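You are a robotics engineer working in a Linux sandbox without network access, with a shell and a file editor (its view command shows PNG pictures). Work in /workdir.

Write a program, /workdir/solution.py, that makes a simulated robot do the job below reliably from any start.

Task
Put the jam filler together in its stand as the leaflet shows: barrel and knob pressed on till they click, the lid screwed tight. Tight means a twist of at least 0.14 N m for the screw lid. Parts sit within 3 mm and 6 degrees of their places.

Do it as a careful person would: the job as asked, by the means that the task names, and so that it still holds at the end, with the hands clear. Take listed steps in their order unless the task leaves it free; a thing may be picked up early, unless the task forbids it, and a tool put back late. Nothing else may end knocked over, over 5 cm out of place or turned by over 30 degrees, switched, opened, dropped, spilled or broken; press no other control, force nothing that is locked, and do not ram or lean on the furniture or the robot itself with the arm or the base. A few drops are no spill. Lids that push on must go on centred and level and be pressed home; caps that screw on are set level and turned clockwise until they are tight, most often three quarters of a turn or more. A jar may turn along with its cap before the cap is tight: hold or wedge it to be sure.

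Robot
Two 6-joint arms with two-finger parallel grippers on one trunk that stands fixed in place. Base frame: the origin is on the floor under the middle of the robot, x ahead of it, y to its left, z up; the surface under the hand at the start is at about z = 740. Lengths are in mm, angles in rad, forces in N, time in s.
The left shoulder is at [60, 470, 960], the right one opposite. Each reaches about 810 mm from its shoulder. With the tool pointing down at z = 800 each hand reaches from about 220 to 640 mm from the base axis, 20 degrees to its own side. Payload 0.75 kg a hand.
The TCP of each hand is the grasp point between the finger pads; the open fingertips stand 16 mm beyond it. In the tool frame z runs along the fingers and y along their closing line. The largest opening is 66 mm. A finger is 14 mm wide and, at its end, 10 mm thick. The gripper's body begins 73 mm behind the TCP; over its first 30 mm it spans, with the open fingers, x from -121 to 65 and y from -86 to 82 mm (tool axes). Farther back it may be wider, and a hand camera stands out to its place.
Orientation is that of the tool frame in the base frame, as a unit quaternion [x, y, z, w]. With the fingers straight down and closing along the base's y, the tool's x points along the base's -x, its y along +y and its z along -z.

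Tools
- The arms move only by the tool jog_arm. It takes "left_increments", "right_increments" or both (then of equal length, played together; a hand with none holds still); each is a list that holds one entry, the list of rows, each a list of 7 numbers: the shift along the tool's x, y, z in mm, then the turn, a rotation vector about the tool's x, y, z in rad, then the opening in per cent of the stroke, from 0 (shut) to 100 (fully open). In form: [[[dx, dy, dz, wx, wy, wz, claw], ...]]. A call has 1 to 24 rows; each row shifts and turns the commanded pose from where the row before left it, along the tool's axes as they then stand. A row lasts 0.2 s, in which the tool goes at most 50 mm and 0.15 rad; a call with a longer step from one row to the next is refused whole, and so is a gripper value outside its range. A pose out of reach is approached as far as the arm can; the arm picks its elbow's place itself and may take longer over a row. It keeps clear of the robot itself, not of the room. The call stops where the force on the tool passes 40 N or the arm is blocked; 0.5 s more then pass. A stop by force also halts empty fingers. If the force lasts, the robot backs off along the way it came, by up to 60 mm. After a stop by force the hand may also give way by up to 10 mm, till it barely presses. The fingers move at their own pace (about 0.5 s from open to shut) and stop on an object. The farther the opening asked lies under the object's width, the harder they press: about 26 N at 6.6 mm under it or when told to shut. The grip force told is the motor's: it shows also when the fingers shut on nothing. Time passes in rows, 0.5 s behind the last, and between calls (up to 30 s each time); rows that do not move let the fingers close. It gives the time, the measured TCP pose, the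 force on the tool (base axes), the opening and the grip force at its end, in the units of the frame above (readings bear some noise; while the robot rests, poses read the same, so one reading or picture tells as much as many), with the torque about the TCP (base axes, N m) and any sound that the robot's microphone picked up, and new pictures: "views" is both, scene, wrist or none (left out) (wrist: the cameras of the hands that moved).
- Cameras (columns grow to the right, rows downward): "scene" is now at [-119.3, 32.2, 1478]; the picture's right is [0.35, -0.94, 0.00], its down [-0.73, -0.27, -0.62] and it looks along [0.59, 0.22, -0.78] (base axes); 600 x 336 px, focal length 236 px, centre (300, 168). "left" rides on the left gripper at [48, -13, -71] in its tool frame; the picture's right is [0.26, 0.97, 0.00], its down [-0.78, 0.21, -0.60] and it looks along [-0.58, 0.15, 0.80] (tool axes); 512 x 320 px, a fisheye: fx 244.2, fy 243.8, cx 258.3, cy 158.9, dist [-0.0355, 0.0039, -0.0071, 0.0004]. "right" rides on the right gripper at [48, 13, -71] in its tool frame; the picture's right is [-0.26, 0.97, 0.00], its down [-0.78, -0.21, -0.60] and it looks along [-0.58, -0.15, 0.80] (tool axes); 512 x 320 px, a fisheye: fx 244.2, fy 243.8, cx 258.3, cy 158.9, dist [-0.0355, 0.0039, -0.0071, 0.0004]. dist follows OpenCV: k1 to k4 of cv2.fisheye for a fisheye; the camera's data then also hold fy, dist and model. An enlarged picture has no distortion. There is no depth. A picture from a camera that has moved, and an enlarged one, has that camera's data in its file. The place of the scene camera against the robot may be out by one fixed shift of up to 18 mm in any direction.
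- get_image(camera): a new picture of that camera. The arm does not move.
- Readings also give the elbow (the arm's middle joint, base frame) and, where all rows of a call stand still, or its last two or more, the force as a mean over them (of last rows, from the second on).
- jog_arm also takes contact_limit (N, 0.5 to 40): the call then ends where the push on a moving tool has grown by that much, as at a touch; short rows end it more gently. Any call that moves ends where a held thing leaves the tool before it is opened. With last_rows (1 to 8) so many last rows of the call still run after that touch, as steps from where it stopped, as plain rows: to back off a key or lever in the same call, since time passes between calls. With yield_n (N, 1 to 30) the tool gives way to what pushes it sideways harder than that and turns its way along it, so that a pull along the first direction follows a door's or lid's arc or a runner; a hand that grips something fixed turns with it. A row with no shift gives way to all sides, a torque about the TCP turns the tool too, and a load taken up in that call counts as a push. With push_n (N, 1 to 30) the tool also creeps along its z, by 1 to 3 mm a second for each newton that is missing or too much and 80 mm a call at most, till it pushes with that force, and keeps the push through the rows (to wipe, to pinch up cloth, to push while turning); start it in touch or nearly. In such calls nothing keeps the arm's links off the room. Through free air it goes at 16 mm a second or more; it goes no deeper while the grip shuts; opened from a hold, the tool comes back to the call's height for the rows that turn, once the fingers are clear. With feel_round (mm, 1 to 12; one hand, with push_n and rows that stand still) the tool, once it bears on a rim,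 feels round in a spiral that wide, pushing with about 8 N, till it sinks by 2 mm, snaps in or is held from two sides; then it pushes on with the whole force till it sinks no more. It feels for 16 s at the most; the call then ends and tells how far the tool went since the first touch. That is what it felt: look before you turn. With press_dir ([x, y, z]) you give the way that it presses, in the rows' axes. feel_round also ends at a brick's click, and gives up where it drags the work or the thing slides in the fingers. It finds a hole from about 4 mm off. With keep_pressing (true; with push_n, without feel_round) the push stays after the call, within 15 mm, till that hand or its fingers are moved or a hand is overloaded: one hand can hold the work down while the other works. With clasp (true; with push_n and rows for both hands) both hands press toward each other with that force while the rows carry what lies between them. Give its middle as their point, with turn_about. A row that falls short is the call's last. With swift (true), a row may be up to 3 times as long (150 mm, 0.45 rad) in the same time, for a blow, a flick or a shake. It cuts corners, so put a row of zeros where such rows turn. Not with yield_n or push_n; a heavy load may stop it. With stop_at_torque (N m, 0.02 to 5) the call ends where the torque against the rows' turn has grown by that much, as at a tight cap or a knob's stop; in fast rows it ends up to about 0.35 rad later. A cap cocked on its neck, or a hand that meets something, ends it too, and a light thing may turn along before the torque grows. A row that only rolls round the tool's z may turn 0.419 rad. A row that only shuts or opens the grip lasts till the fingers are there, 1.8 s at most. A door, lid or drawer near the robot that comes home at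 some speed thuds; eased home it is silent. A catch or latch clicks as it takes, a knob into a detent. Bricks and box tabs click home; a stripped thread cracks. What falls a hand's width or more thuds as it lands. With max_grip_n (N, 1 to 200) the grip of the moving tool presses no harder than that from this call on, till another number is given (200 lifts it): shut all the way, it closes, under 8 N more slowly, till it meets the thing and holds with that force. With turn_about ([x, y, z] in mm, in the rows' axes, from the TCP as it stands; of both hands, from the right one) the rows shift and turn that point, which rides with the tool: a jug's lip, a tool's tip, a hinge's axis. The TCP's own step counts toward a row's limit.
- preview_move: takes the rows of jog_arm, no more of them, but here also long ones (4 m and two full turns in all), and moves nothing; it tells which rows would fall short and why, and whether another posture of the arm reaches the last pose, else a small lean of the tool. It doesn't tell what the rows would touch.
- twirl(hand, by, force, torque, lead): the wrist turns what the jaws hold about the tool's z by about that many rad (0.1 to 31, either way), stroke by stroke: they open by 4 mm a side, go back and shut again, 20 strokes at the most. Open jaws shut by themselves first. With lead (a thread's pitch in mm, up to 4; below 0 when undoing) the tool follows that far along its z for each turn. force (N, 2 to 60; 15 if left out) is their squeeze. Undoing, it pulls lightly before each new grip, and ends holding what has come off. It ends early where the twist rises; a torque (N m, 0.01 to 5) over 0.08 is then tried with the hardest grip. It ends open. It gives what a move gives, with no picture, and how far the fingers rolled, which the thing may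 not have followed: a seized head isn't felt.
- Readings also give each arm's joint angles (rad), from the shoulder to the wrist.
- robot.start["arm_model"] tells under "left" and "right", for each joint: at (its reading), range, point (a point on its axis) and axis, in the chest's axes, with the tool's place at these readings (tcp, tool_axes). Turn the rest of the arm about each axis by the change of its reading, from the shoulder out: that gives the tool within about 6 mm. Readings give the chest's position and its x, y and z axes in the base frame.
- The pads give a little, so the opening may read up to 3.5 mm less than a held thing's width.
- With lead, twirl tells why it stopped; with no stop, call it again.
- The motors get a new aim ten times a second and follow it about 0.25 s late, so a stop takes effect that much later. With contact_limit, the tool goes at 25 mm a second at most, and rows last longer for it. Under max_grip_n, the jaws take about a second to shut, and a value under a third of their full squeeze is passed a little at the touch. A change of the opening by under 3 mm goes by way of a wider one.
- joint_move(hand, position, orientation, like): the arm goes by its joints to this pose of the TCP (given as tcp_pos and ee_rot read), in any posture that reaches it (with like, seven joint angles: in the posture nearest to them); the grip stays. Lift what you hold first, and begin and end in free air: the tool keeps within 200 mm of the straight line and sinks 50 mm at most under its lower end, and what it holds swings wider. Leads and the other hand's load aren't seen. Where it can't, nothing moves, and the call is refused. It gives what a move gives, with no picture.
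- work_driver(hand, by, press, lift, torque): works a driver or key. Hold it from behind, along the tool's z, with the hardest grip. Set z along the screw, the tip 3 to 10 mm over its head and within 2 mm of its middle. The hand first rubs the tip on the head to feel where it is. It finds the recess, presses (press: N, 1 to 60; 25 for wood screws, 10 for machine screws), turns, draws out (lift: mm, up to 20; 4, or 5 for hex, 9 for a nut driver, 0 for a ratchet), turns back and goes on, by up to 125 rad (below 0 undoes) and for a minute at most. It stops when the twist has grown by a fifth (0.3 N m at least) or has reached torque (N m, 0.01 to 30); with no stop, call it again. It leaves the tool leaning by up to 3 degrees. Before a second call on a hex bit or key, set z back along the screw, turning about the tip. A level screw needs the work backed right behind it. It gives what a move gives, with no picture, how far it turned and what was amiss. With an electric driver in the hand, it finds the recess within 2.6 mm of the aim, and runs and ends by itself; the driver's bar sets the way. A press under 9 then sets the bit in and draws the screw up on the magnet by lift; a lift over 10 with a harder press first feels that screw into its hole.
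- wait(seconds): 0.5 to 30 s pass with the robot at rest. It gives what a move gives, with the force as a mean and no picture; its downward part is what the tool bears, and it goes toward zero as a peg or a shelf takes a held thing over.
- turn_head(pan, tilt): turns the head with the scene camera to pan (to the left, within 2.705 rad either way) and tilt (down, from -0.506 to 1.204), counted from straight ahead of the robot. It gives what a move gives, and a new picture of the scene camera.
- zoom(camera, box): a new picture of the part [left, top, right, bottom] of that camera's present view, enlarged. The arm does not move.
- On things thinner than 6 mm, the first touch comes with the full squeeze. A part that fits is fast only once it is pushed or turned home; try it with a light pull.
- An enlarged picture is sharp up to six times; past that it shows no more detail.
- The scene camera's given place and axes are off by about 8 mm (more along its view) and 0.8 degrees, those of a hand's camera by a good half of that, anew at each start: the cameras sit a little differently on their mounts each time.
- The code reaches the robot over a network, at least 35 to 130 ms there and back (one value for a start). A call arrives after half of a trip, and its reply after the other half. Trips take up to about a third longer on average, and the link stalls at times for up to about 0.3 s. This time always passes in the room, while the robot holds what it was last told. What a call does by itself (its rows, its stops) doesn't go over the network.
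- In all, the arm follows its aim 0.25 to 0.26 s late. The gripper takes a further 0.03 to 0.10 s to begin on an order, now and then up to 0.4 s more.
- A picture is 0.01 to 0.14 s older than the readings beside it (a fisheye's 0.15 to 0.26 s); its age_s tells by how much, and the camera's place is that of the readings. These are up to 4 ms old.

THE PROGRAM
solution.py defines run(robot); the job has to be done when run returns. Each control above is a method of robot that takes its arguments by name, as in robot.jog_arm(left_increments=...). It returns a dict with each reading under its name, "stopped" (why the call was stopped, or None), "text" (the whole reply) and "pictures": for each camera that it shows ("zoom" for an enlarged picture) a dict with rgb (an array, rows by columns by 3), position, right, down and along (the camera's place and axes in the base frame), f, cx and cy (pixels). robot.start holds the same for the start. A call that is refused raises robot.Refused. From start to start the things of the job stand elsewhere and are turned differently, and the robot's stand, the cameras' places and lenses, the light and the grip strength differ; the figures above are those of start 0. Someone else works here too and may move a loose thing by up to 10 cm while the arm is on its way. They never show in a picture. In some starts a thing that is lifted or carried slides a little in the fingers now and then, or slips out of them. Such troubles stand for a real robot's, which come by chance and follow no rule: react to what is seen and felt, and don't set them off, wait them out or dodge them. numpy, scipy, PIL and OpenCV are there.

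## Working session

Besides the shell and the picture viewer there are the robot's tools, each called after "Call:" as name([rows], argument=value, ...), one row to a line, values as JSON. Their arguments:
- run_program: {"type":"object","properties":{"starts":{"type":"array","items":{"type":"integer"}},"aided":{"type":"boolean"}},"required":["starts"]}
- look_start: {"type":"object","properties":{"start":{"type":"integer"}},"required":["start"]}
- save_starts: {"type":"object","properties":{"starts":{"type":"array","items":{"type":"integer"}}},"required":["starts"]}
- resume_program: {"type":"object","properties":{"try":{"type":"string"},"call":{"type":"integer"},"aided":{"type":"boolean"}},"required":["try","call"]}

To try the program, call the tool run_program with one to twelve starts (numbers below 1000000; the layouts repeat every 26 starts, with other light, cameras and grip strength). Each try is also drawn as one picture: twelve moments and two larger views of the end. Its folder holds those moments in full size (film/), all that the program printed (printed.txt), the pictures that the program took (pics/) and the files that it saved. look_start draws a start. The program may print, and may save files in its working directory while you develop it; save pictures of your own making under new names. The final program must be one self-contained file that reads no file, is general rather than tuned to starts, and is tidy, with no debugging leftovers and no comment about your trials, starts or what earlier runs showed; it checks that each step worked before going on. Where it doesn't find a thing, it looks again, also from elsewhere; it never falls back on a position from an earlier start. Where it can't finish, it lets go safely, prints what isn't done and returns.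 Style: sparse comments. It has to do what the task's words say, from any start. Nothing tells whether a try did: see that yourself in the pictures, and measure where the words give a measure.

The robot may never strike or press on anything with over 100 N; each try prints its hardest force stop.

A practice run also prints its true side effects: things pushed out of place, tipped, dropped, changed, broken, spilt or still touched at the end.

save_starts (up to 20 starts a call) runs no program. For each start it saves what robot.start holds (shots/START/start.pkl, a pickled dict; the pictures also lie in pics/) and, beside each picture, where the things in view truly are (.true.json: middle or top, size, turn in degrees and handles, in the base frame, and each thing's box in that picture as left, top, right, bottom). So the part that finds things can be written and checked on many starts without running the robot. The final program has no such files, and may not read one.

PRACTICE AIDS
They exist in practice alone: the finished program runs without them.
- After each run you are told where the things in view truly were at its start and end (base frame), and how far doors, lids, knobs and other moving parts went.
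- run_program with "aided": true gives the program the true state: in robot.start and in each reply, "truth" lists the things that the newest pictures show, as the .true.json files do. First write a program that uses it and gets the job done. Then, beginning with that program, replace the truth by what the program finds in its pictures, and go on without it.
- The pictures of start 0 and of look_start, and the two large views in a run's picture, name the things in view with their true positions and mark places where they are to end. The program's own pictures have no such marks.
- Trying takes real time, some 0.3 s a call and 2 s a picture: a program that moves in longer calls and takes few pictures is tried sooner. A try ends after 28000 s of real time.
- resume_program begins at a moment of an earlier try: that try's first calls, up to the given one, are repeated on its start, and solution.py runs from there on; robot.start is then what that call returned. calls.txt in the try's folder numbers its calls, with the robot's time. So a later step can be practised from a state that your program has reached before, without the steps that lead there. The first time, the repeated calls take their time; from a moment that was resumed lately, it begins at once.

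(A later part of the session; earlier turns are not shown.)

```bash
cd /workdir && cat src/25_models.py src/35_things.py src/50_arm.py
```

```text
NOZZLE = Lathe([(0, 0, 0), (2.5, 0, 0), (3.5, 1, 0), (3.5, 29.6, 0), (21, 49.8, 1), (21, 62, 0), (26, 62, 1),
                (26, 72, 1), (19.7, 72, 0), (19.7, 80, 1), (17.6, 82, 0), (17.1, 82, 1), (17.1, 56, 0), (0, 56, 0)])
BARREL = Lathe([(20, 1.5, 0), (21.5, 0, 0), (23, 0, 1), (23, 80, 1), (21, 80, 0), (20, 79, 1)],
               bands=[(23, 67.9)], lines=[(23.1, 22.3 + 12 * i) for i in range(4)])
PISTON = Lathe([(0, 0, 0), (17.5, 0, 1), (19.4, 2, 0), (19.4, 13.7, 1), (4.9, 13.7, 0), (4.9, 101.5, 0),
                (4, 102.4, 0), (3.4, 102.4, 0), (3.4, 111, 0), (2.3, 113, 0), (0, 113, 0)])
LID = Lathe([(23.5, 0, 1), (27, 0, 1), (27, 17, 1), (11, 17, 0), (11, 22, 1), (5.6, 22, 1), (5.6, 14, 1),
             (23.5, 14, 0)])
COLLAR = Lathe([(5.6, 1.2, 1), (6.9, 0, 1), (14, 0, 1), (14, 12, 1), (6.9, 12, 1), (5.6, 10.8, 1)])
KNOB = Lathe([(3.7, 0, 1), (12, 0, 1), (12, 14.2, 0), (18.5, 14.2, 0), (19, 14.7, 0), (19, 20.1, 0), (18.1, 22.2, 0),
              (15.9, 23, 0), (0, 23, 0), (0, 12, 0), (3.7, 12, 0)])
RING = Lathe([(22, 0, 1), (29, 0, 1), (29, 14, 1), (22.8, 14, 1), (22, 13, 0)])
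POST = Lathe([(0, 0, 0), (7, 0, 0), (7, 72, 0), (6, 73, 1), (0, 73, 0)])
STAND = Group([(RING, pose((0, 0, 71))), (POST, pose((0, 60.2, 12))),
               (Slab((120, 135, 10.4), 3), pose((0, 12.3, 7.2))), (Slab((11.8, 30, 10.6), 1.5), pose((0, 42, 77.7)))],
              (0, 10, 42))

CUP = Lathe([(0, 0, 0), (25, 0, 1), (25, 66, 1), (22, 66, 1), (22, 3, 0), (0, 3, 0)])
CUP_PLACE = pose((45, 85, 9))
BOARD = Group([(Slab((190, 260, 9), 1, 8), pose((0, 0, 4.5))), (Slab((189.4, 259.4, 0.2), 0.1, 9), pose(8.7 * Z)),
               (CUP, CUP_PLACE)], (0, 0, 9))
LEAFLET = Group([(Sheet((3, 420, 297), 1), pose(R=rot(Y * deg(30))) @ pose((1.5, 0, 150)))], (0, 0, 0))
PLATFORM = Group([(Slab((400, 1400, 400), 26), pose((-4, 0, 656)))]
                 + [(Slab((270, 270, 500), 134), pose((60, y, 830))) for y in (-470, 470)], (0, 0, 830))


def fingertips(opening):
    return Group([(Taper((-1.85, 8.45, s * opening / 2, s * (opening / 2 + 1.35), 16),
                         (-10.7, 14, s * (opening / 2 + 2.25), s * (opening / 2 + 13.4), -12)), pose())
                  for s in (1, -1)], (0, 0, 5))


def fingers(opening):
    """Both fingers down to their roots, a little oversize: what they may hide from the hand's camera."""
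    ends = [((-2.7, 9.5, -0.5, 2, 16.5), (-24, 24, 3, 32, -52)), ((-22, 33, 1, 32, -46), (-22, 35, 1, 32, -68))]
    return Group([(Taper(*[(x0, x1, s * (opening / 2 + y0), s * (opening / 2 + y1), z) for x0, x1, y0, y1, z in e]),
                   pose()) for e in ends for s in (1, -1)], (0, 0, -25))


def hand_balls(opening):
    """The gripper as balls (x, y, z, radius) in the tool's frame; the fingers come first."""
    finger = [(3, 4, 10, 6), (2, 6, 0, 8), (1, 8, -12, 11), (0, 12, -28, 16), (0, 17, -48, 22)]
    return np.array([(x, s * (opening / 2 + y), z, r) for x, y, z, r in finger for s in (1, -1)]
                    + [(0, y, -90, 28) for y in (-66, -33, 0, 33, 66)] + [(46, y, -88, 28) for y in (-14, 14)]
                    + [(x, 0, -104, 34) for x in (-38, -68, -98)] + [(0, 0, z, 42) for z in (-130, -165, -200)])


# ---------------------------------------------------------------- things

def leaning(tilts, count):
    """Turns by each tilt, towards that many sides."""
    return [rot(bearing(a) * tilt) for tilt in tilts for a in np.arange(count) * 2 * np.pi / count]


class Thing:
    """Something on the counter: its shape, colour, the height of its coloured middle, and its pose if known."""

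    def __init__(self, name, shape, colour=None, heart=0.0):
        self.name, self.shape, self.colour, self.heart = name, shape, colour, Z * heart
        self.pose, self.glimpse, self.doubted = None, None, []
        self.core = self.heart[None]

    def attitudes(self):
        yield [rot(Z * a) for a in deg(np.arange(0, 360, 12))]


class Part(Thing):
    """A round part.

    tilts: those at which it comes to rest; it is laid down at the first, or tipped into that from one of tipping.
    seat: its height in the stand; it first meets the rest by entry higher, and stands less than proud higher
    before it is home. grips: (height, width), the first for fitting it, with the hand leaning within leans.
    pusher: the opening with which the fingertips bear on its top. skew: how far askew it can be taken when it lies.
    """

    def __init__(self, name, shape, colour, heart, tilts, seat, entry, proud, grips, leans, pusher,
                 tipping=(), skew=0, clicks=False):
        super().__init__(name, shape, colour, heart)
        self.lying, self.tilts, self.tipping = deg(tilts[0]), deg(tilts), deg(tipping)
        self.seat, self.entry, self.proud = seat, entry, proud
        self.grips, self.leans, self.pusher, self.skew, self.clicks = grips, deg(leans), pusher, deg(skew), clicks
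        self.rims, self.clicked = shape.rims(), False
        self.core = np.c_[self.rims[::5, :2] / 2, self.rims[::5, 2].clip(5, shape.height - 5)]

    def attitudes(self):
        """Sets of likely turns, the likeliest first."""
        count = 12 if self.shape.height < 30 else 60
        yield [np.eye(3)]
        yield leaning(self.tilts, count) + [rot(X * np.pi)]
        yield leaning(deg([30, 50, 90, 110, 150]), min(count, 24))

    def righted(self, view, T, others=()):
        """Of two poses with the same outline, the right one: the barrel has a band; a collar has no top."""
        flipped = T @ pose(Z * self.shape.height, rot(X * np.pi))
        if self.shape is BARREL:
            log("  band", band(view, T, others), band(view, flipped, others), level=2)  # DBG
            as_before = 0 if self.pose is None else T[:3, 2] @ self.pose[:3, 2]
            return flipped if band(view, flipped, others) > band(view, T, others) + 0.025 * as_before else T
        return flipped if self.shape is COLLAR and T[2, 2] < 0 else T

    @property
    def tilt(self):
        return angle(self.pose[:3, 2], Z)


def band(view, T, others):
    """How plainly a barrel so posed shows the edge of its cream band."""
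    eye = apply(inv(T), view.eye)
    side = np.array([23 * bearing(a) for a in np.arctan2(eye[1], eye[0]) + deg(np.arange(-60, 61, 5))])
    points = apply(T, side + np.outer((71.5, 70.5, 69.5, 66.5, 65.5, 64.5), Z)[:, None])
    pixels = view.project(points)
    shown = ((pixels > 0) & (pixels < view.size - 1)).all((0, 2))
    for shape, at in others:
        shown &= ~shape.hides(apply(inv(at), points[0]), apply(inv(at), view.eye))
    if shown.sum() < 5:
        return 0.06
    colours = view.sample(view.log, pixels)[:, shown]
    step = np.median(colours[:3].mean(0) - colours[3:].mean(0), 0)
    return step @ (1.03, 0.03, -0.97) + 0.4 * abs(step.mean())


COLOURS = {
    "wood": lambda r, g, b: (r > 1.22 * b) & (r < 2.2 * b) & (g > 0.7 * r) & (g < r),
    "dark": lambda r, g, b: (np.maximum(r, b) < 0.62) & (b < 1.45 * g) & (r < 1.25 * b),
    "red": lambda r, g, b: (r > 2 * g) & (r > 2 * b) & (r > 0.4),
    "yellow": lambda r, g, b: (g > 2.4 * b) & (g > 0.6 * r) & (r > 0.5),
    "blue": lambda r, g, b: (b > 1.8 * r) & (b > 1.3 * g) & (g > 1.25 * r),
    "white": lambda r, g, b: np.minimum(np.minimum(r, g), b) > 1.17,
}


class Counter:
    """What is known of the counter, and how to find things on it in a picture."""

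    def __init__(self):
        self.leaflet = Thing("leaflet", LEAFLET)
        self.board = Thing("board", BOARD, "wood", 9)
        self.stand = Thing("stand", STAND, "dark", 12)
        self.nozzle = Part("nozzle", NOZZLE, None, 55, [70, 129], seat=23, entry=22, proud=9,
                           grips=[(69, 52), (17, 7)], leans=(15, 45), pusher=26, tipping=[98])
        self.barrel = Part("barrel", BARREL, None, 40, [90], seat=95, entry=10, proud=8.5,
                           grips=[(62, 46), (40, 46), (18, 46)], leans=(5, 25), pusher=31, skew=20, clicks=True)
        self.piston = Part("piston", PISTON, "blue", 8, [99, 86, 110], seat=105, entry=70, proud=6,
                           grips=[(86, 9.8), (55, 9.8), (32, 9.8)], leans=(5, 25), pusher=0, skew=36)
        self.lid = Part("lid", LID, "white", 14, [90, 15, 30, 45], seat=163, entry=41, proud=10.5,
                        grips=[(11, 54), (15, 54)], leans=(5, 35), pusher=30)
        self.collar = Part("collar", COLLAR, "yellow", 7, [90, 15, 30, 45], seat=185, entry=33, proud=8,
                           grips=[(9.5, 28), (12.5, 28)], leans=(5, 35), pusher=17)
        self.knob = Part("knob", KNOB, "red", 18, [63, 15, 30, 45, 90], seat=207, entry=11, proud=8.5,
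                         grips=[(18, 38), (7, 24)], leans=(15, 35), pusher=8, tipping=[82], clicks=True)
        self.parts = [self.nozzle, self.barrel, self.piston, self.lid, self.collar, self.knob]
        self.built = []
        self.edge = None

    def placed(self, without=()):
        return [t for t in [self.leaflet, self.board, self.stand] + self.parts
                if t.pose is not None and t not in without]

    def bodies(self, without=()):
        return [(t.shape, t.pose) for t in self.placed(without)]

    def clearance(self, balls, without=()):
        """The least gap from balls (x, y, z, radius along the last axis) to any thing but the board's plank."""
        points = balls[..., :3]
        bodies = self.bodies([self.board, *without]) + [(CUP, self.board.pose @ CUP_PLACE), (PLATFORM, pose())]
        return (np.min([shape.gap(apply(inv(T), points)) for shape, T in bodies], 0) - balls[..., 3]).min(-1)

    def seat(self, part):
        """Where the part belongs."""
        return pose(apply(self.stand.pose, Z * part.seat))

    @property
    def top(self):
        return max([85] + [part.seat + part.shape.height for part in self.built])

    def assembly(self, with_stand=True):
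        """What is built so far as one shape, in the stand's frame."""
        return Group([(STAND, pose())] * with_stand + [(p.shape, pose(Z * p.seat)) for p in self.built], Z * (self.top - 35))

    def is_mounted(self, part):
        """Whether the part sits on the assembly, though perhaps not yet home."""
        if part.pose is None:
            return False
        off = apply(inv(self.seat(part)) @ part.pose, part.shape.centre) - part.shape.centre
        return norm(off[:2]) < 7 and -6 < off[2] < 13 and part.tilt < deg(12)

    def set_stand(self, T):
        """Takes the stand, and what is in it, to be there and level."""
        self.stand.pose = upright(T @ pose(Z * (self.top - 35)), TABLE)
        for part in self.built:
            part.pose = self.seat(part)

    def inland(self, points):
        """How far these points are from the counter's front edge."""
        return points[..., 0] - np.polyval(self.edge, points[..., 1])

    def ground(self, points, border=0.0):
        """The height of the counter, the board or the stand's foot under these points."""
        height = np.full(points.shape[:-1], TABLE)
        for thing, middle, half, rise in ((self.board, (0, 0), (95, 130), 9), (self.stand, (0, 12.3), (60, 67.5), 12.4)):
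            if thing.pose is not None:
                local = abs(apply(inv(thing.pose), points)[..., :2] - middle)
                height[(local < np.add(half, border)).all(-1)] = TABLE + rise
        return height

    def hover(self, thing, T):
        """How high the thing would be over what bears it."""
        if not isinstance(thing, Part):
            return T[2, 3] - TABLE
        points = apply(T, thing.rims)
        heights = points[:, 2] - self.ground(points) + 1000 * (self.inland(points) < 0)
        return heights.min() % 1000 if heights.min() > 500 else heights.min()

    def rocked(self, part, T, tilt):
        """The pose brought to that tilt, and down on what bears it."""
        T = tilted(T, tilt, part.heart)
        return shifted(T, -Z * self.hover(part, T))

    def grounded(self, thing, T, eye):
        """The pose moved along the line of sight till it rests."""
        ray = unit(apply(T, thing.shape.centre) - eye)
        for _ in range(2):
            T = shifted(T, ray * self.hover(thing, T) / -ray[2])
        return T

    def is_free(self, thing, T, eye):
        """Whether the thing could be there, given the others, and be seen past the leaflet."""
        centre = apply(T, thing.heart)
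        core = np.maximum(np.vstack([centre, apply(T, thing.core)]), (-np.inf, -np.inf, TABLE + 13))
        if self.leaflet.pose is not None:
            near, far = apply(inv(self.leaflet.pose), eye), apply(inv(self.leaflet.pose), core)
            crossing = near[1] + (far[:, 1] - near[1]) * near[0] / (near[0] - far[:, 0])
            if ((far[:, 0] > 0) & (abs(crossing) < 212)).mean() > 0.75:
                return False
        return self.inland(centre) > -25 and all(shape.gap(apply(inv(at), core)).min() > 0
                                                 for shape, at in self.bodies([thing]))


class Overview:
    """A picture of the counter, with its colours measured against the counter's own."""

    CELL = 2.0
    CORNER = np.array([190.0, -430.0])
    GRID = np.stack(np.meshgrid(np.arange(190, 840, CELL), np.arange(-430, 620, CELL), indexing="ij"), -1)

    def __init__(self, view, counter, screens=(), before=None):
        self.view, self.counter, self.screens, self.before = view, counter, list(screens), before
        middle = np.s_[80:220, 40:460]
        colours = self.plan(view.rgb, TABLE)[middle]
        bare = (colours.sum(2) > 0) & (counter.ground(np.insert(self.GRID[middle], 2, TABLE, -1), 10) == TABLE)
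        self.colours = view.rgb / (np.median(colours[bare], 0) if bare.any() else view.rgb.mean((0, 1)))

    def plan(self, image, height, view=None):
        """The image as seen from above, if all it shows lay at that height."""
        return self.view.sample(image, (view or self.view).project(np.insert(self.GRID, 2, height, -1)))

    def front_edge(self):
        grey = cv2.blur(self.plan(self.colours, TABLE).max(2), (9, 1))
        drop = np.minimum(grey[2:] - grey[:-2], 0.25)
        beyond = cv2.blur(np.minimum(grey, 1), (1, 15), anchor=(0, 14))[:-2]
        columns = np.arange(80, 480, 4)
        score = (drop * (beyond < 0.75))[:, columns]
        y = self.GRID[0, columns, 1]
        lines = [(slope, x) for slope in np.arange(-0.15, 0.15, 0.005) for x in range(225, 400, 2)]
        rows = np.array([(slope * y + x - self.CORNER[0]) / self.CELL - 0.5 for slope, x in lines]).astype(int)
        return lines[score[rows.clip(0), np.arange(len(y))].mean(1).argmax()]

    def unexplained(self, without):
        """The share of the picture in which no known thing but these shows."""
        mask = np.ones(self.view.size[::-1], np.float32)
        for shape, T in self.counter.bodies(without):
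            pixels = self.view.outline(shape, T, 5.0, beyond=1000)[1]
            if len(pixels) > 2:
                cv2.fillConvexPoly(mask, cv2.convexHull(np.int32(pixels)), 0)
        return mask

    def busy_places(self, thing):
< truncated lines 278-346 >
...   slack = (15, (0.02, 0.02, 0.1)) if large else (10, 0.02 if T[2, 2] > 0.99 else 0.15)
                for spread in (6, 3, 1.5) if large else (1.5,):
                    T, quality = view.fit(shape, T, others, spread, slack)
                whole = len(view.outline(shape, T, 3.0, beyond=1000)[0])
                shown = len(view.outline(shape, T, 3.0, others)[0]) / max(1, whole)
                rest = T if anywhere else counter.grounded(thing, T, view.eye)
                doubts = sum(norm(apply(rest, shape.centre) - place) < 15 for place in thing.doubted)
                doubts += not (anywhere or counter.is_free(thing, rest, view.eye))
                found.append((T, quality * min(1, shown / 0.6) - 0.2 * doubts))
                if len(found) == keep:
                    break
        return better(*found)

    def find_at(self, thing, places, enough):
        best = (None, 0.0)
        for rank, attitudes in enumerate(thing.attitudes()):
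            guesses = [(self.counter.grounded(thing, pose(p - R @ thing.heart, R), self.view.eye), radius)
                       for p, radius in places for R in attitudes]
            T, quality = self.best(thing, guesses, 6 + 6 * rank)
            if quality > best[1] + 0.03 * rank:
                best = (T, quality)
            if best[1] > enough:
                break
        return best

    def find(self, thing, hints=()):
        """The thing's pose on the counter and how well it matches. Colour, hints and edges tell where to look."""
        best = self.best(thing, [(thing.pose, 15)], 2) if thing.pose is not None else (None, 0.0)
        if thing.colour and best[1] < 0.65:
            best = better(best, self.find_at(thing, self.coloured_places(thing), 0.85))
        if thing.colour in ("red", "yellow", "blue"):
            return best
        if best[1] < 0.65:
            best = better(best, self.find_at(thing, hints, 0.7))
        if best[1] < (0.55 if thing.colour else 0.65):
            other = self.find_at(thing, self.busy_places(thing), 0.7 if thing.colour else 0.62)
            best = other if other[1] > max(best[1] + 0.05, 0.5 * bool(thing.colour)) else best
        return best

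    def find_perched(self, part):
        """The part's pose somewhere on top of the assembly, and how well it matches."""
        seat, others = self.counter.seat(part), self.screens + self.counter.bodies([part])
        T, quality = self.view.find(part.shape, shifted(seat, 3 * Z), 6, others, slack=(2, 0.03))
        if quality > 0.55:
            return shifted(seat, 2 * Z), quality
        rises = np.linspace(part.entry / 2, max(part.entry, self.counter.top - part.seat), 3)
        guesses = [(shifted(turned(seat, R, apply(seat, part.heart)), Z * rise), 16)
                   for rise in rises for R in [np.eye(3)] + leaning(deg([12, 26]), 8)]
        T, quality = self.best(part, guesses, 6, anywhere=True)
        return T, quality - 0.1


# ---------------------------------------------------------------- one arm

WIDEST = 66.0
STIFFNESS = np.array([150e3, 230e3, 230e3, 100e3, 150e3, 50e3])


class Stopped(Trouble):
    """The robot ended a move by itself."""


class Arm:
    """Moves one arm by its readings, allowing for the slack of its joints and for their zero offsets."""

    def __init__(self, robot, side):
        self.robot, self.side = robot, side
        start = robot.start
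        self.shoulder = np.add(start["chest position"], start["arm_model"][side]["point"][1])
        self.signs = np.array([-1, 1, 1, -1, 1, -1]) if side == "left" else np.ones(6)
        self.offsets, self.bias, self.way = np.zeros((3, 6))
        self.claw, self.heard = 100.0, ""
        self.read(start)
        self.command = self.before = self.wanted = self.q

    def read(self, reply):
        q = np.array(reply[f"{self.side}_joint angles"])[[0, 1, 3, 4, 5, 6]] * self.signs
        rounding = reply[f"{self.side}_tcp_pos"] - self.tool(q)[:3, 3]
        self.q = q + np.linalg.pinv(jacobian(self.shoulder, q)[:3]) @ rounding
        self.force = np.array(reply[f"{self.side}_contact_force"])
        self.torque = np.array(reply[f"{self.side}_wrist_torque"])
        self.opening = reply[f"{self.side}_opening"]
        self.heard += str(reply.get("heard", ""))
        self.reply = reply  # DBG
        if reply.get("heard"): log("HEARD", reply["heard"])  # DBG

    def tool(self, q):
        return chain(self.shoulder, q)[-1]

    @property
    def hand(self):
        return self.tool(self.q + self.offsets)

    def joints(self, T):
        return inverse(self.shoulder, T) - self.offsets

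    def is_near(self, thing):
        return norm((self.hand - thing.pose)[:2, 3]) < 130

    def lag(self, q, way):
        """Reading minus command, for joints that last turned that way."""
        out = norm((chain(self.shoulder, q)[4][:3, 3] - self.shoulder)[:2])
        rising = np.array([-2.3, 0.045 * out - 15, -2, -2.5, -1, -2])
        falling = np.array([2.7, 0.1 * out - 2, 10, 1, 5, 3])
        return (rising * (1 + way) + falling * (1 - way)) / 2000

    def check(self, reply):
        self.read(reply)
        if reply["stopped"]:
            self.command, (self.bias, self.way) = self.q - self.lag(self.q, 0), np.zeros((2, 6))
            raise Stopped(f"the {self.side} arm was stopped ({reply['stopped']})")

    def go(self, q):
        """Goes by the joints, which also ties the command to a known pose again."""
        self.way, self.bias = np.sign(q - self.q), np.zeros(6)
        goal = q - self.lag(q, self.way)
        for command in np.linspace(self.command, goal, int(abs(goal - self.command).max() / 1.7) + 2)[1:]:
            T = self.tool(command)
            try:
                reply = self.robot.joint_move(hand=self.side, position=T[:3, 3].tolist(),
                                              orientation=Rotation.from_matrix(T[:3, :3]).as_quat().tolist(),
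                                              like=np.insert(command * self.signs, 2, 0).tolist())
            except self.robot.Refused:
                log("NOTE refused", self.command, command)  # DBG
                self.jog([command])
            else:
                self.command = command
                self.check(reply)

    def jog(self, commands):
        """Runs through these joint commands."""
        rows = []
        for command in commands:
            for parts in range(1, 60):
                poses = [self.tool(q) for q in np.linspace(self.command, command, parts + 1)]
                steps = [np.r_[T[:3, 3], rotvec(T)] for T in (inv(A) @ B for A, B in zip(poses, poses[1:]))]
                short = all(norm(s[:3]) < 48 and norm(s[3:]) < 0.148 for s in steps)
                if short and abs(command - self.command).max() < parts:
                    break
            rows += [[*step.tolist(), self.claw] for step in steps]
            self.command = command
        for i in range(0, len(rows), 24):
            self.check(self.robot.jog_arm(**{f"{self.side}_increments": [rows[i:i + 24]]}))

    def grip(self, opening):
        self.claw = float(min(100, opening / WIDEST * 100))
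        self.jog([self.command])

    def follow(self, path):
        """Passes through these joint readings."""
        at, commands = self.q, []
        for q in path:
            self.way = np.where(abs(q - at) > 0.001, np.sign(q - at), 0.6 * self.way)
            commands.append(q - self.lag(q, self.way) - self.bias)
            at = q
        self.before, self.wanted = self.q, at
        self.jog(commands)

    def learn(self):
        """Takes note of how far the joints fell short of a move in free air."""
        stirred = abs(self.q - self.before) > 0.001
        self.bias += np.where(stirred, 0.7, 0.5) * (abs(self.way) == 1) * (self.q - self.wanted)
        self.bias = self.bias.clip(-0.03, 0.03)

    def line(self, goal, stride=20):
        start = self.hand
        step = inv(start) @ goal
        count = int(max(norm(step[:3, 3]) / stride, norm(rotvec(step)) / 0.1)) + 1
        path = np.array([self.joints(blend(start, goal, (i + 1) / count)) for i in range(count)])
        if abs(np.diff(np.vstack([self.q, path]), axis=0)).max() > 0.6 or margin(path).min() < -0.12:
            raise Trouble(f"the {self.side} arm cannot follow a straight way")
        self.follow(path)
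        self.learn()

    def settle(self, goal, point=(0, 0, 0), closely=0.6):
        """Brings this point of the hand to where the goal has it; the last bit by the wrist, which has least slack."""
        for attempt in range(12):
            hand, within = self.hand, closely * max(1, attempt / 3)
            miss, turn = apply(goal, point) - apply(hand, point), rotvec(goal @ inv(hand))
            log("  settle", miss, np.degrees(turn), self.force, level=2)  # DBG
            if self.force[2] > (8 if attempt else 16) and miss[2] < -1:
                log("NOTE touch", miss, self.force)  # DBG
                self.bias = np.zeros(6)
                self.follow([self.joints(shifted(goal, Z * (0.5 - miss[2])))])
                break
            if abs(miss[2]) > 0.8 + 2 * within or norm(miss[:2]) > 2.5 + within or norm(turn) > deg(0.9 + 0.6 * within):
                path = [self.joints(goal)]
            elif norm(miss[:2]) > within:
                J = jacobian(self.shoulder, self.q + self.offsets)
                J[:3] += np.cross(J[3:].T, hand[:3, :3] @ point).T
                weights = np.array([1, 1, 0.3, 30, 30, 30])
                A = np.vstack([J * weights[:, None], np.diag([400, 400, 400, 20, 20, 20])])
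                move = np.linalg.lstsq(A, np.r_[np.r_[miss, turn] * weights, np.zeros(6)], rcond=None)[0]
                path = [self.q + move]
            else:
                break
            self.follow(path)
            self.learn()
        if norm(apply(goal, point) - apply(self.hand, point)) > 7:
            raise Trouble(f"the {self.side} hand does not get to its place")

    def lower(self, goal, beyond, way=-Z):
        """Goes along the way towards the goal in short steps till it touches. Gives how far short it ends."""
        def short():
            return (goal[:3, 3] - self.hand[:3, 3]) @ way

        aim = short()
        while aim > -beyond:
            before = short()
            aim -= 2 if aim < 12 else 3.5
            self.follow([self.joints(shifted(goal, -way * aim))])
            log(f"  lower {aim:.1f} {short():.1f}", (self.hand - goal)[:2, 3], self.force, self.reply.get("heard", ""), level=2)  # DBG
            if self.force[2] > (4.5 if before - short() < 0.8 else 7.5):
                break
            self.learn()
        log(f"  lowered to {short():.1f}", (self.hand - goal)[:2, 3], self.force)  # DBG
        return short()

    def press(self, goal, force):
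        """Bears down with about that force, the hand staying over the goal."""
        hand = self.hand
        q = self.joints(pose((*goal[:2, 3], hand[2, 3]), goal[:3, :3]))
        give = -jacobian(self.shoulder, q + self.offsets)[2] * force / STIFFNESS
        self.way = np.sign(q + give - self.q)
        self.jog([q + give - self.lag(q, self.way) - self.bias])
        log(f"  press {force:.0f} {(self.hand - goal)[2, 3]:.1f}", (self.hand - goal)[:2, 3], self.force, f"{self.q[5]:.2f} {self.torque[2]:.2f}", self.reply.get("heard", ""))  # DBG


class Hand(Arm):
    """An arm with its camera, and the part that it holds."""

    def __init__(self, robot, side):
        super().__init__(robot, side)
        self.fisheye = {k: v for k, v in robot.start["pictures"][side].items() if k != "rgb"}
        self.lens = inv(self.hand) @ camera_pose(self.fisheye)
        self.mount, self.gauged = pose(), 0.0
        self.part, self.held, self.grasp, self.mishaps = None, None, None, 0
        self.sightings = []

    def pixels(self, points, hand):
        """Where the points show in the fisheye picture with the hand at that pose."""
        x, y, z = np.moveaxis(apply(inv(hand @ self.mount @ self.lens), points), -1, 0)
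        c, out = self.fisheye, np.hypot(x, y) + 1e-9
        a = np.arctan2(out, z).clip(0, 1.4)
        a *= np.polyval([*c["dist"][::-1], 1], a * a) / out
        return np.stack([c["cx"] + c["f"] * a * x, c["cy"] + c["fy"] * a * y], -1)

    def look(self, points):
        """An enlarged picture that takes in these points as far as it can."""
        pixels = self.pixels(np.vstack(points), self.hand).clip(0, (512, 320))
        half = int(np.clip(np.ptp(pixels, axis=0).max() / 2 + 4, 50, 160))
        corner = np.clip((pixels.min(0) + pixels.max(0)) / 2 - half, 0, np.array([512, 320]) - 2 * half).astype(int)
        self.read(self.robot.wait(seconds=0.5))
        picture = self.robot.zoom(camera=self.side, box=np.r_[corner, corner + 2 * half].tolist())["pictures"]["zoom"]
        return View(picture, self.hand @ self.mount @ inv(self.tool(self.q)) @ camera_pose(picture))

    def screens(self, hand=None, with_part=True):
        """What the hand brings into its own pictures."""
        hand = self.hand if hand is None else hand
        carried = [(self.part.shape, hand @ self.held)] if self.part and with_part else []
        return [(fingers(self.opening), hand)] + carried

    def gauge(self):
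        """Finds the fingertips in the picture, and so how the camera sits on the hand."""
        self.grip(30)
        shape = fingertips(self.opening)
        view = self.look([cloud(apply(self.hand, (3, 0, 3)), 30)])
        view = View(dict(view.picture, rgb=np.maximum(view.rgb, 0.55 * np.percentile(view.rgb, 75))), view.camera)
        T, quality = view.find(shape, self.hand, 9, slack=(8, 0.002))
        log("gauge", self.side, f"{quality:.2f}", (inv(self.mount) @ inv(self.hand) @ T)[:3, 3]); shot(view, [(shape, T)], f"gauge {quality:.2f}")  # DBG
        if quality > max(self.gauged, 0.5):
            self.mount, self.gauged = inv(T) @ self.hand @ self.mount, quality
        self.grip(WIDEST)

    @property
    def width(self):
        return self.part.grips[self.grasp[0]][1]

    @property
    def has_lost(self):
        return self.part is not None and not -6 < self.opening - self.width < 4

    def feel_load(self):
        if self.has_lost:
            raise Trouble(f"the {self.part.name} is not properly between the fingers")

    def balls(self, hands, opening):
        """Gripper and forearm as balls, for one or many poses of the hand."""
        local = hand_balls(opening)
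        points = np.einsum("...ij,bj->...bi", hands[..., :3, :3], local[:, :3]) + hands[..., None, :3, 3]
        yaw, lean, bend = np.moveaxis(inverse(self.shoulder, hands)[..., :3], -1, 0)
        slope = lean + bend
        forearm = np.stack([np.cos(yaw) * np.sin(slope), np.sin(yaw) * np.sin(slope), np.cos(slope)], -1)
        points = np.concatenate([points, points[..., -1:, :] - forearm[..., None, :] * np.arange(50, 301, 50)[:, None]], -2)
        radii = np.broadcast_to(np.r_[local[:, 3], [42] * 6][:, None], points.shape[:-1] + (1,))
        return np.concatenate([points, radii], -1)
```

View /tmp/a.png

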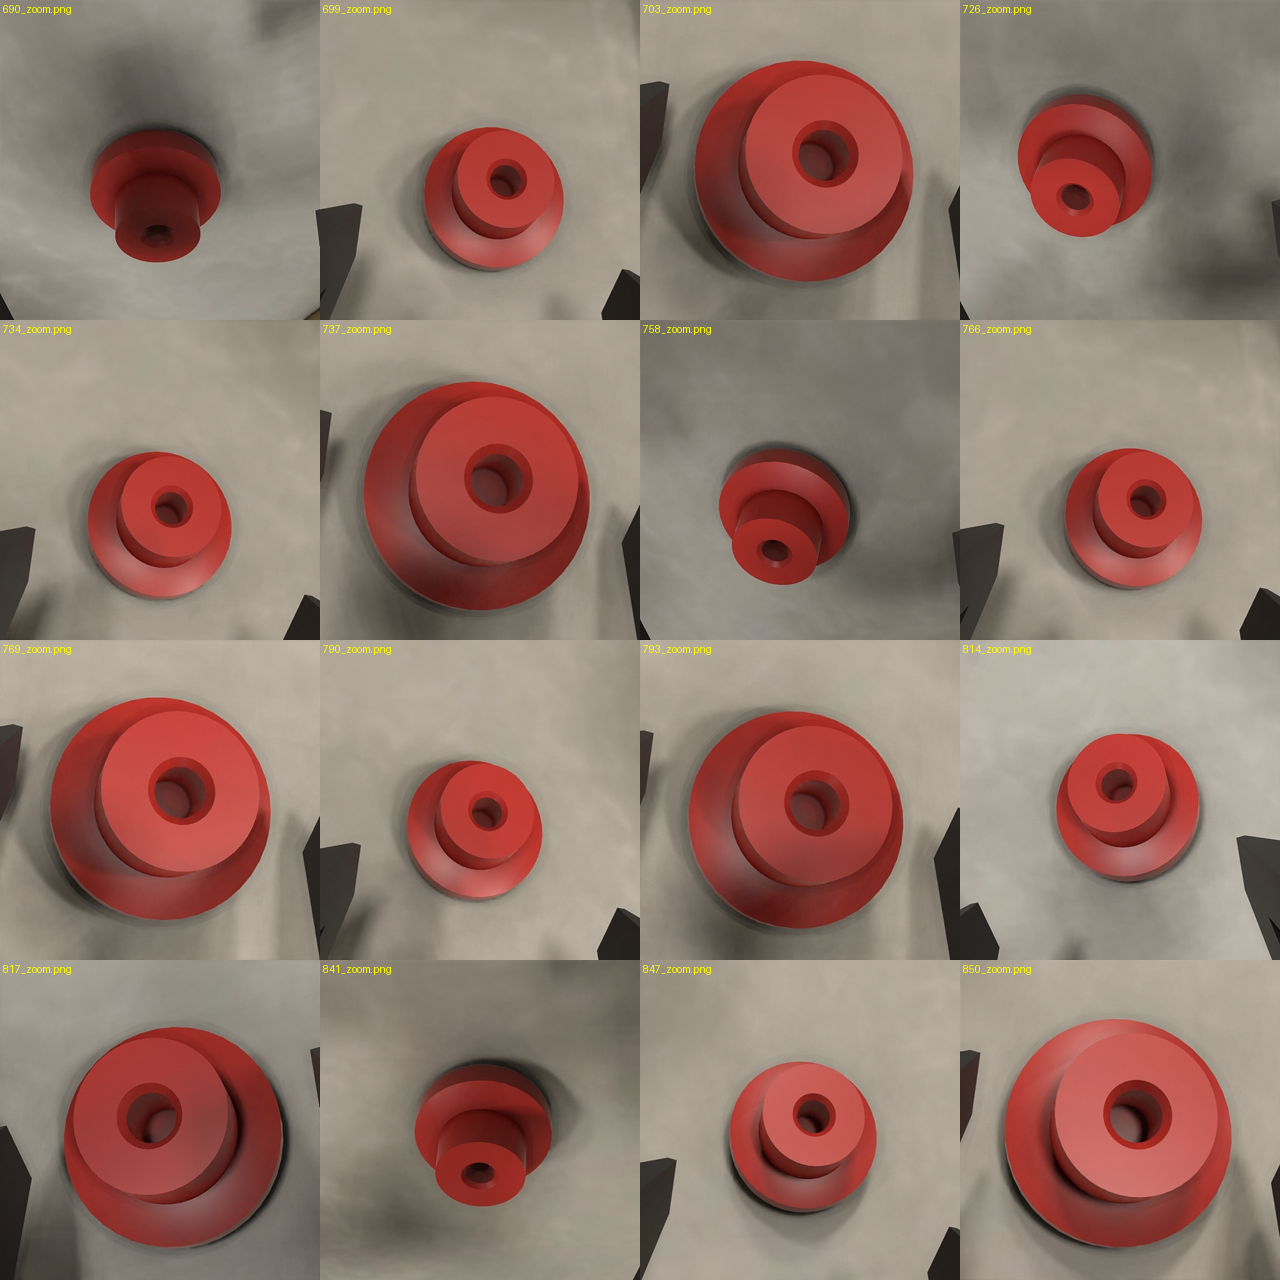

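```bash
cd /workdir && sed -n 695,740p runs/045_start235/calls.txt | cut -c1-260
```

```text
695 949.1 s jog_arm
696 950.0 s joint_move
697 952.5 s joint_move
698 953.6 s turn_head
699 953.8 s zoom
700 954.0 s zoom
701 954.1 s zoom
702 954.2 s zoom
703 954.4 s zoom
704 954.5 s zoom
705 979.0 s jog_arm
706 980.2 s joint_move
707 982.5 s joint_move
708 983.8 s joint_move
709 984.9 s wait
710 985.0 s zoom
711 988.0 s jog_arm
712 998.0 s jog_arm
713 999.8 s joint_move
714 1002.1 s joint_move
715 1004.6 s joint_move
716 1005.7 s wait
717 1005.9 s zoom
718 1007.8 s jog_arm
719 1008.9 s wait
720 1009.0 s zoom
721 1010.3 s jog_arm
722 1011.1 s jog_arm
723 1012.0 s jog_arm
724 1013.0 s jog_arm
725 1014.1 s jog_arm
726 1015.7 s wait
727 1017.4 s wait
728 1018.4 s jog_arm
729 1019.4 s joint_move
730 1021.8 s joint_move
731 1022.9 s turn_head
732 1023.1 s zoom
733 1023.2 s zoom
734 1023.3 s zoom
735 1023.5 s zoom
736 1023.6 s zoom
737 1023.8 s zoom
738 1054.6 s jog_arm
739 1057.1 s joint_move
740 1058.2 s wait
```

```bash
cd /workdir && cat src/60_planner.py; sed -n 1,60p src/70_workplace.py
```

```text
# ---------------------------------------------------------------- planning

PINCH = np.array([2.0, 0.0, 10.0])
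STANDOFF = 55.0
LEANS = deg(np.arange(-180, 180, 10))
GRASPS = np.array([[pose(R=tool_axes(spin, lean)) @ pose(-PINCH) for spin in deg(np.arange(0, 360, 10))]
                   for lean in LEANS])


def gape(width):
    """How far the fingers open to take something this wide."""
    return min(WIDEST, width + 24)


def moved(hands, shifts):
    hands = hands.copy()
    hands[..., :3, 3] += shifts
    return hands


class Planner:
    """Chooses grasps, places to put a part down on the way, and routes."""

    def __init__(self, counter, arms):
        self.counter, self.arms = counter, arms
        self.failed = []

    def room(self, arm, hands, opening, part=None):
        """The least gap round hand and forearm, leaving out that part. The fingers may come near the ground."""
        balls = arm.balls(hands, opening)
        floor = balls[..., 2] - balls[..., 3] - self.counter.ground(balls[..., :3], 6)
        floor[..., :10] = 8 + 5 * floor[..., :10]
        return np.minimum(floor.min(-1), self.counter.clearance(balls, [part]))

    def options(self, arm, part, T, fitting=False, skew=0.0):
        """For each grip and lean: the cost of the best way round the part to hold it at T, and that hand pose.
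        With skew the fingers come at it askew, and turn it as they shut.
        """
        T = levelled(T)
        hands = np.array([pose(apply(T, Z * height), rot(Z * skew) @ T[:3, :3]) @ GRASPS for height, _ in part.grips])
        allowed = (hands[..., 2, 2] < -0.3) & (abs(hands[..., 2, 1]) < 0.55)
        if fitting:
            allowed[1:] = False
            allowed[:, (LEANS < part.leans[0]) | (LEANS > part.leans[1])] = False
        costs = np.full(allowed.shape, np.inf)
        for i, (_, width) in enumerate(part.grips):
            if not len(at := hands[i][allowed[i]]):
                continue
            lift = Z * (part.entry + 30 if fitting else 40)
            stations = np.array([at, moved(at, -STANDOFF * at[:, :3, 2]), moved(at, lift)])
            q = inverse(arm.shoulder, stations) - arm.offsets
            free = margin(q).min(0)
            good = (free > -0.05) & (np.ptp(q, axis=0).max(-1) < 0.8)
            if not good.any():
                continue
            at, q, stations = at[good], q[0, good], stations[:, good]
            room = self.room(arm, stations[:2], gape(width), part).min(0)
            body = arm.balls(at, gape(width))[:, 10:]
            room = np.minimum(room, 8 + (part.shape.gap(apply(inv(T), body[..., :3])) - body[..., 3]).min(-1))
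            cost = (4 * (1 - room / 25).clip(0) ** 2 + 2 * (1 - free[good] / 0.4).clip(0) ** 2
                    + 0.3 * q[:, 3] ** 2 + 0.05 * q[:, 5] ** 2
                    + 20 * at[:, 2, 1] ** 2 + 2 * (1 + at[:, 2, 2]) + 2 * at[:, 2, 0].clip(0) + 0.3 * i)
            cost += sum(2.5 * (np.einsum("nij,ij->n", at[:, :3, :3], R) > 2.85) for R in self.failed)
            if fitting:
                farther = moved(stations[2], 15 * unit((T[:3, 3] - arm.shoulder) * (1, 1, 0)))
                cost += 6 * (margin(arm.joints(farther)) < 0)
            strain = np.maximum(3 - room, 100 * (0.04 - free[good]))
            cost += (strain > 0) * (10 + 2 * strain)
            costs[(i, *np.array(np.nonzero(allowed[i]))[:, good])] = np.where(room > -4, cost, np.inf)
        if fitting:
            costs += 6 * (LEANS - part.leans.mean())[:, None] ** 2
        best = costs.argmin(2)[..., None]
        return np.take_along_axis(costs, best, 2)[..., 0], np.take_along_axis(hands, best[..., None, None], 2)[:, :, 0]

    def spots(self, part, R, count):
        """Free, even places within both arms' reach where the part could rest turned so."""
        counter = self.counter
        grid = np.array([(x, y, TABLE) for x in range(290, 600, 12) for y in range(-180, 240, 12)])
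        body = (part.rims[::4] - part.shape.centre) @ R.T
        body[:, 2] -= body[:, 2].min()
        points = grid[:, None] + body
        grid[:, 2] = counter.ground(points, 10).max(1)
        even = (counter.ground(points, -10).min(1) == grid[:, 2]) & (counter.inland(points).min(1) > 20)
        grid = grid[even]
        room = counter.clearance(np.insert(grid[:, None] + body, 3, 0, -1), [part])
        far = np.max([np.linalg.norm((grid - arm.shoulder)[:, :2], axis=1) for arm in self.arms], 0)
        inland = counter.inland(grid).clip(0, 110)
        score = np.where(room > 10, room.clip(0, 55) - 0.3 * far.clip(570) + 0.3 * inland, -np.inf)
        cost = 0.02 * (45 - room).clip(0) + 0.015 * (110 - inland)
        for _ in range(count):
            if np.isfinite(score).any():
                i = score.argmax()
                score[np.linalg.norm(grid - grid[i], axis=1) < 45] = -np.inf
                T = pose(grid[i] - R @ part.shape.centre, R)
                yield shifted(T, -Z * counter.hover(part, T)), cost[i]

    def rests(self, part):
        """Poses in which the part could rest on the counter, each with a cost."""
        standing = [] if part is self.counter.nozzle else list(self.spots(part, np.eye(3), 10))
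        lying = [(T, cost + (2 if part.shape.height > 30 else 8) + 0.5 * np.cos(a) ** 2)
                 for a in deg(np.arange(0, 360, 20)) for T, cost in self.spots(part, rot(bearing(a) * part.lying), 3)]
        return standing + lying

    def plan(self, part, aside=False):
        """The first move of the cheapest way into the stand: arm, grasp, hand poses at both ends, and the part's
        pose if the move ends on the counter. With aside, it does so in any case.
        """
        def table(T, fitting=False, skew=0.0):
            found = [self.options(arm, part, T, fitting, skew) for arm in self.arms]
            return np.array([f[0] for f in found]), np.array([f[1] for f in found])

        def total(end):
            return start[0] + end[1][0] + end[2]

        seat = table(self.counter.seat(part), True)
        ends = [(None, seat, 0.0)]
        start = table(part.pose) if part.pose is not None else (np.full_like(seat[0], np.inf), seat[1])
        if part.pose is not None and part.skew and abs(part.pose[2, 2]) < 0.5:
            for skew in part.skew * np.array([-1, -0.5, 0.5, 1]):
                costs, hands = table(part.pose, skew=skew)
                costs += 4 + 6 * abs(skew)
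                cheaper = costs < start[0]
                start[0][cheaper], start[1][cheaper] = costs[cheaper], hands[cheaper]
        for i, arm in enumerate(self.arms):
            if arm.part is part:
                start[0][(i, *arm.grasp)] = 0
        if aside or total(ends[0]).min() > 5:
            rests = [(T, table(T), cost + 3) for T, cost in self.rests(part)]
            costs = np.array([seat[0]] + [r[1][0] for r in rests]).reshape(len(rests) + 1, -1)
            links = np.array([(row + costs).min(1) for row in costs])
            onward = np.r_[0, np.full(len(rests), np.inf)]
            for _ in range(3):
                onward[1:] = (links[1:] + onward).min(1) + [r[2] for r in rests]
            ends = ends[aside:] + [(T, found, min(cost, 50) if aside else cost)
                                   for (T, found, _), cost in zip(rests, onward[1:])]
            if min((total(end).min() for end in ends), default=np.inf) > 15:
                tipped = [(self.counter.rocked(part, T, tilt), cost + 1) for T, _, cost in ends for tilt in part.tipping
                          if T is not None and T[2, 2] < 0.9 and np.isfinite(cost)]
                ends += [(T, table(T), cost) for T, cost in tipped]
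        end = min(ends, key=lambda end: total(end).min(), default=None)
        if end is None or np.isinf(total(end).min()):
            raise Trouble(f"no hand can bring the {part.name} to the stand")
        best = np.unravel_index(total(end).argmin(), start[0].shape)
        log(f"plan {part.name}: {self.arms[best[0]].side} grip {best[1]} lean {np.degrees(LEANS[best[2]]):.0f} cost {start[0][best]:.1f}+{end[1][0][best]:.1f}+{end[2]:.1f}", None if end[0] is None else (end[0][:3, 3], end[0][:3, 2]))  # DBG
        return self.arms[best[0]], best[1:], start[1][best], end[1][1][best], end[0]

    def approach(self, part):
        """The arm and the hand pose that best get at the part in its seat."""
        found = [(arm, *self.options(arm, part, self.counter.seat(part), True)) for arm in self.arms]
        arm, costs, hands = min(found, key=lambda f: f[1].min() - 2 * f[0].is_near(self.counter.stand))
        if not np.isfinite(costs.min()):
            raise Trouble("no hand reaches the stand")
        return arm, hands[0, costs[0].argmin()]

    def stroke(self, top):
        """An arm, the point of its hand to set on this spot, and hand poses for a long clockwise turn about it."""
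        turns = np.arange(27, -28, -1) / 10
        for pitch in deg([0, 4, 8, 13, 20, 28]):
            point = np.array([min(5.5, 25 * pitch), 0, 16])
            for arm in sorted(self.arms, key=lambda arm: not arm.is_near(self.counter.stand)):
                heading = np.arctan2(*(top - arm.shoulder)[1::-1])
                hands = np.array([pose(top, tool_axes(heading + turn, pitch)) @ pose(-point) for turn in turns])
                good = margin(arm.joints(moved(hands, Z * 9))) > 0.03
                good &= self.counter.clearance(arm.balls(hands, 36)[:, 10:]) > 10
                span = np.minimum(np.cumprod(good[27::-1]).sum(), np.cumprod(good[27:]).sum()) - 1
                if span >= (12 if pitch < 0.3 else 6):
                    log(f"stroke {arm.side} pitch {np.degrees(pitch):.0f} span {span}")  # DBG
                    return arm, point, hands[27 - span:28 + span]
        raise Trouble("no hand can turn the lid")

    def gaps(self, arm, hands):
        """The least gap round the hand and its load at each of these poses."""
        room = self.room(arm, hands, arm.opening, arm.part)
        if arm.part:
            points = np.array([apply(hand @ arm.held, arm.part.rims[::3]) for hand in hands])
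            floor = (points[..., 2] - self.counter.ground(points)).min(1)
            room = np.min([room, floor, self.counter.clearance(np.insert(points, 3, 2, -1), [arm.part])], 0)
        return room

    def route(self, arm, goal):
        """Joint readings to pass on the way to the goal, lifted as far as is needed to keep clear."""
        def above(T, height):
            return np.clip(arm.joints(shifted(T, Z * height)), LOWEST + 0.01, HIGHEST - 0.01)

        best = (-np.inf, None)
        lifts = (0, 40, 90, 150, 220)
        for first, last in sorted(((a, b) for a in lifts for b in lifts), key=sum):
            route = [above(arm.hand, first)] * (first > 0) + [above(goal, last)] * (last > 0) + [arm.joints(goal)]
            path = np.vstack([np.linspace(a, b, int(abs(b - a).max() / 0.04) + 2) for a, b in zip([arm.q] + route, route)])
            hands = np.array([arm.tool(q + arm.offsets) for q in path])
            room = self.gaps(arm, hands)
            leeway = [room[i] - 3 + 0.25 * np.linalg.norm(hands[:, :3, 3] - hands[i, :3, 3], axis=1) for i in (0, -1)]
            spare = (room - np.minimum(np.minimum(*leeway), 35)).min()
            if spare >= 0:
                return route
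            best = max(best, (spare, route), key=lambda b: b[0])
        log("  tight route", best[0])  # DBG
        if best[0] < -25:
            raise Trouble(f"the {arm.side} arm finds no clear way")
        return best[1]


# ---------------------------------------------------------------- moving about and looking

class Workplace:
    """Both arms, the head camera and what they know of the counter."""

    def __init__(self, robot):
        self.robot = robot
        self.arms = [Hand(robot, "right"), Hand(robot, "left")]
        self.counter = Counter()
        self.planner = Planner(self.counter, self.arms)
        self.head = pose()
        self.scene, self.in_work, self.first_pictures, self.changes = None, None, {}, []

    def berth(self, arm):
        """Where the hand waits, out of the head's view of the counter; with a load, over the counter."""
        side = np.sign(arm.shoulder[1])
        if arm.part:
            return pose((450, 170 * side, 1045), tool_axes(-0.65 * side, 0.4))
        return pose((290, 540 * side, 1080), tool_axes(0.3 * side, 0))

    def move(self, arm, goal):
        for q in self.planner.route(arm, goal):
            arm.go(q)
            arm.feel_load()

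    def travel(self, arm, goal):
        for other in self.arms:
            if other is not arm:
                self.park(other)
        self.move(arm, goal)

    def is_parked(self, arm):
        return norm((arm.hand - self.berth(arm))[:3, 3]) < 60

    def park(self, arm):
        if self.is_parked(arm):
            return
        if self.counter.stand.pose is None:
            arm.go(arm.joints(self.berth(arm)))
        else:
            self.move(arm, self.berth(arm))

    def turn_head(self, pan):
        self.scene = View(self.robot.turn_head(pan=pan, tilt=0.88)["pictures"]["scene"])

    def head_view(self, points, columns=1, rows=1):
        """The head's picture of these points, pieced together from enlarged tiles."""
        pixels = self.scene.project(apply(inv(self.head), points))
        grid, tile = np.array([columns, rows]), np.array([25, 14])
        tile *= int(np.clip(np.ceil((np.ptp(pixels, axis=0) / (grid * tile)).max()), 4, 24 // columns))
        corner = np.clip((pixels.min(0) + pixels.max(0) - grid * tile) / 2, 0, self.scene.size - grid * tile).astype(int)
        tiles = [[self.robot.zoom(camera="scene", box=np.r_[corner + tile * (i, j), corner + tile * (i + 1, j + 1)].tolist())
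                  ["pictures"]["zoom"] for i in range(columns)] for j in range(rows)]
        rgb = np.vstack([np.hstack([t["rgb"] for t in row]) for row in tiles])
        return View(dict(tiles[0][0], rgb=rgb), self.head @ camera_pose(tiles[0][0]))

    def map_counter(self):
        """Finds the counter's edge, the leaflet, the board and the stand. Gives the picture in which it did."""
```

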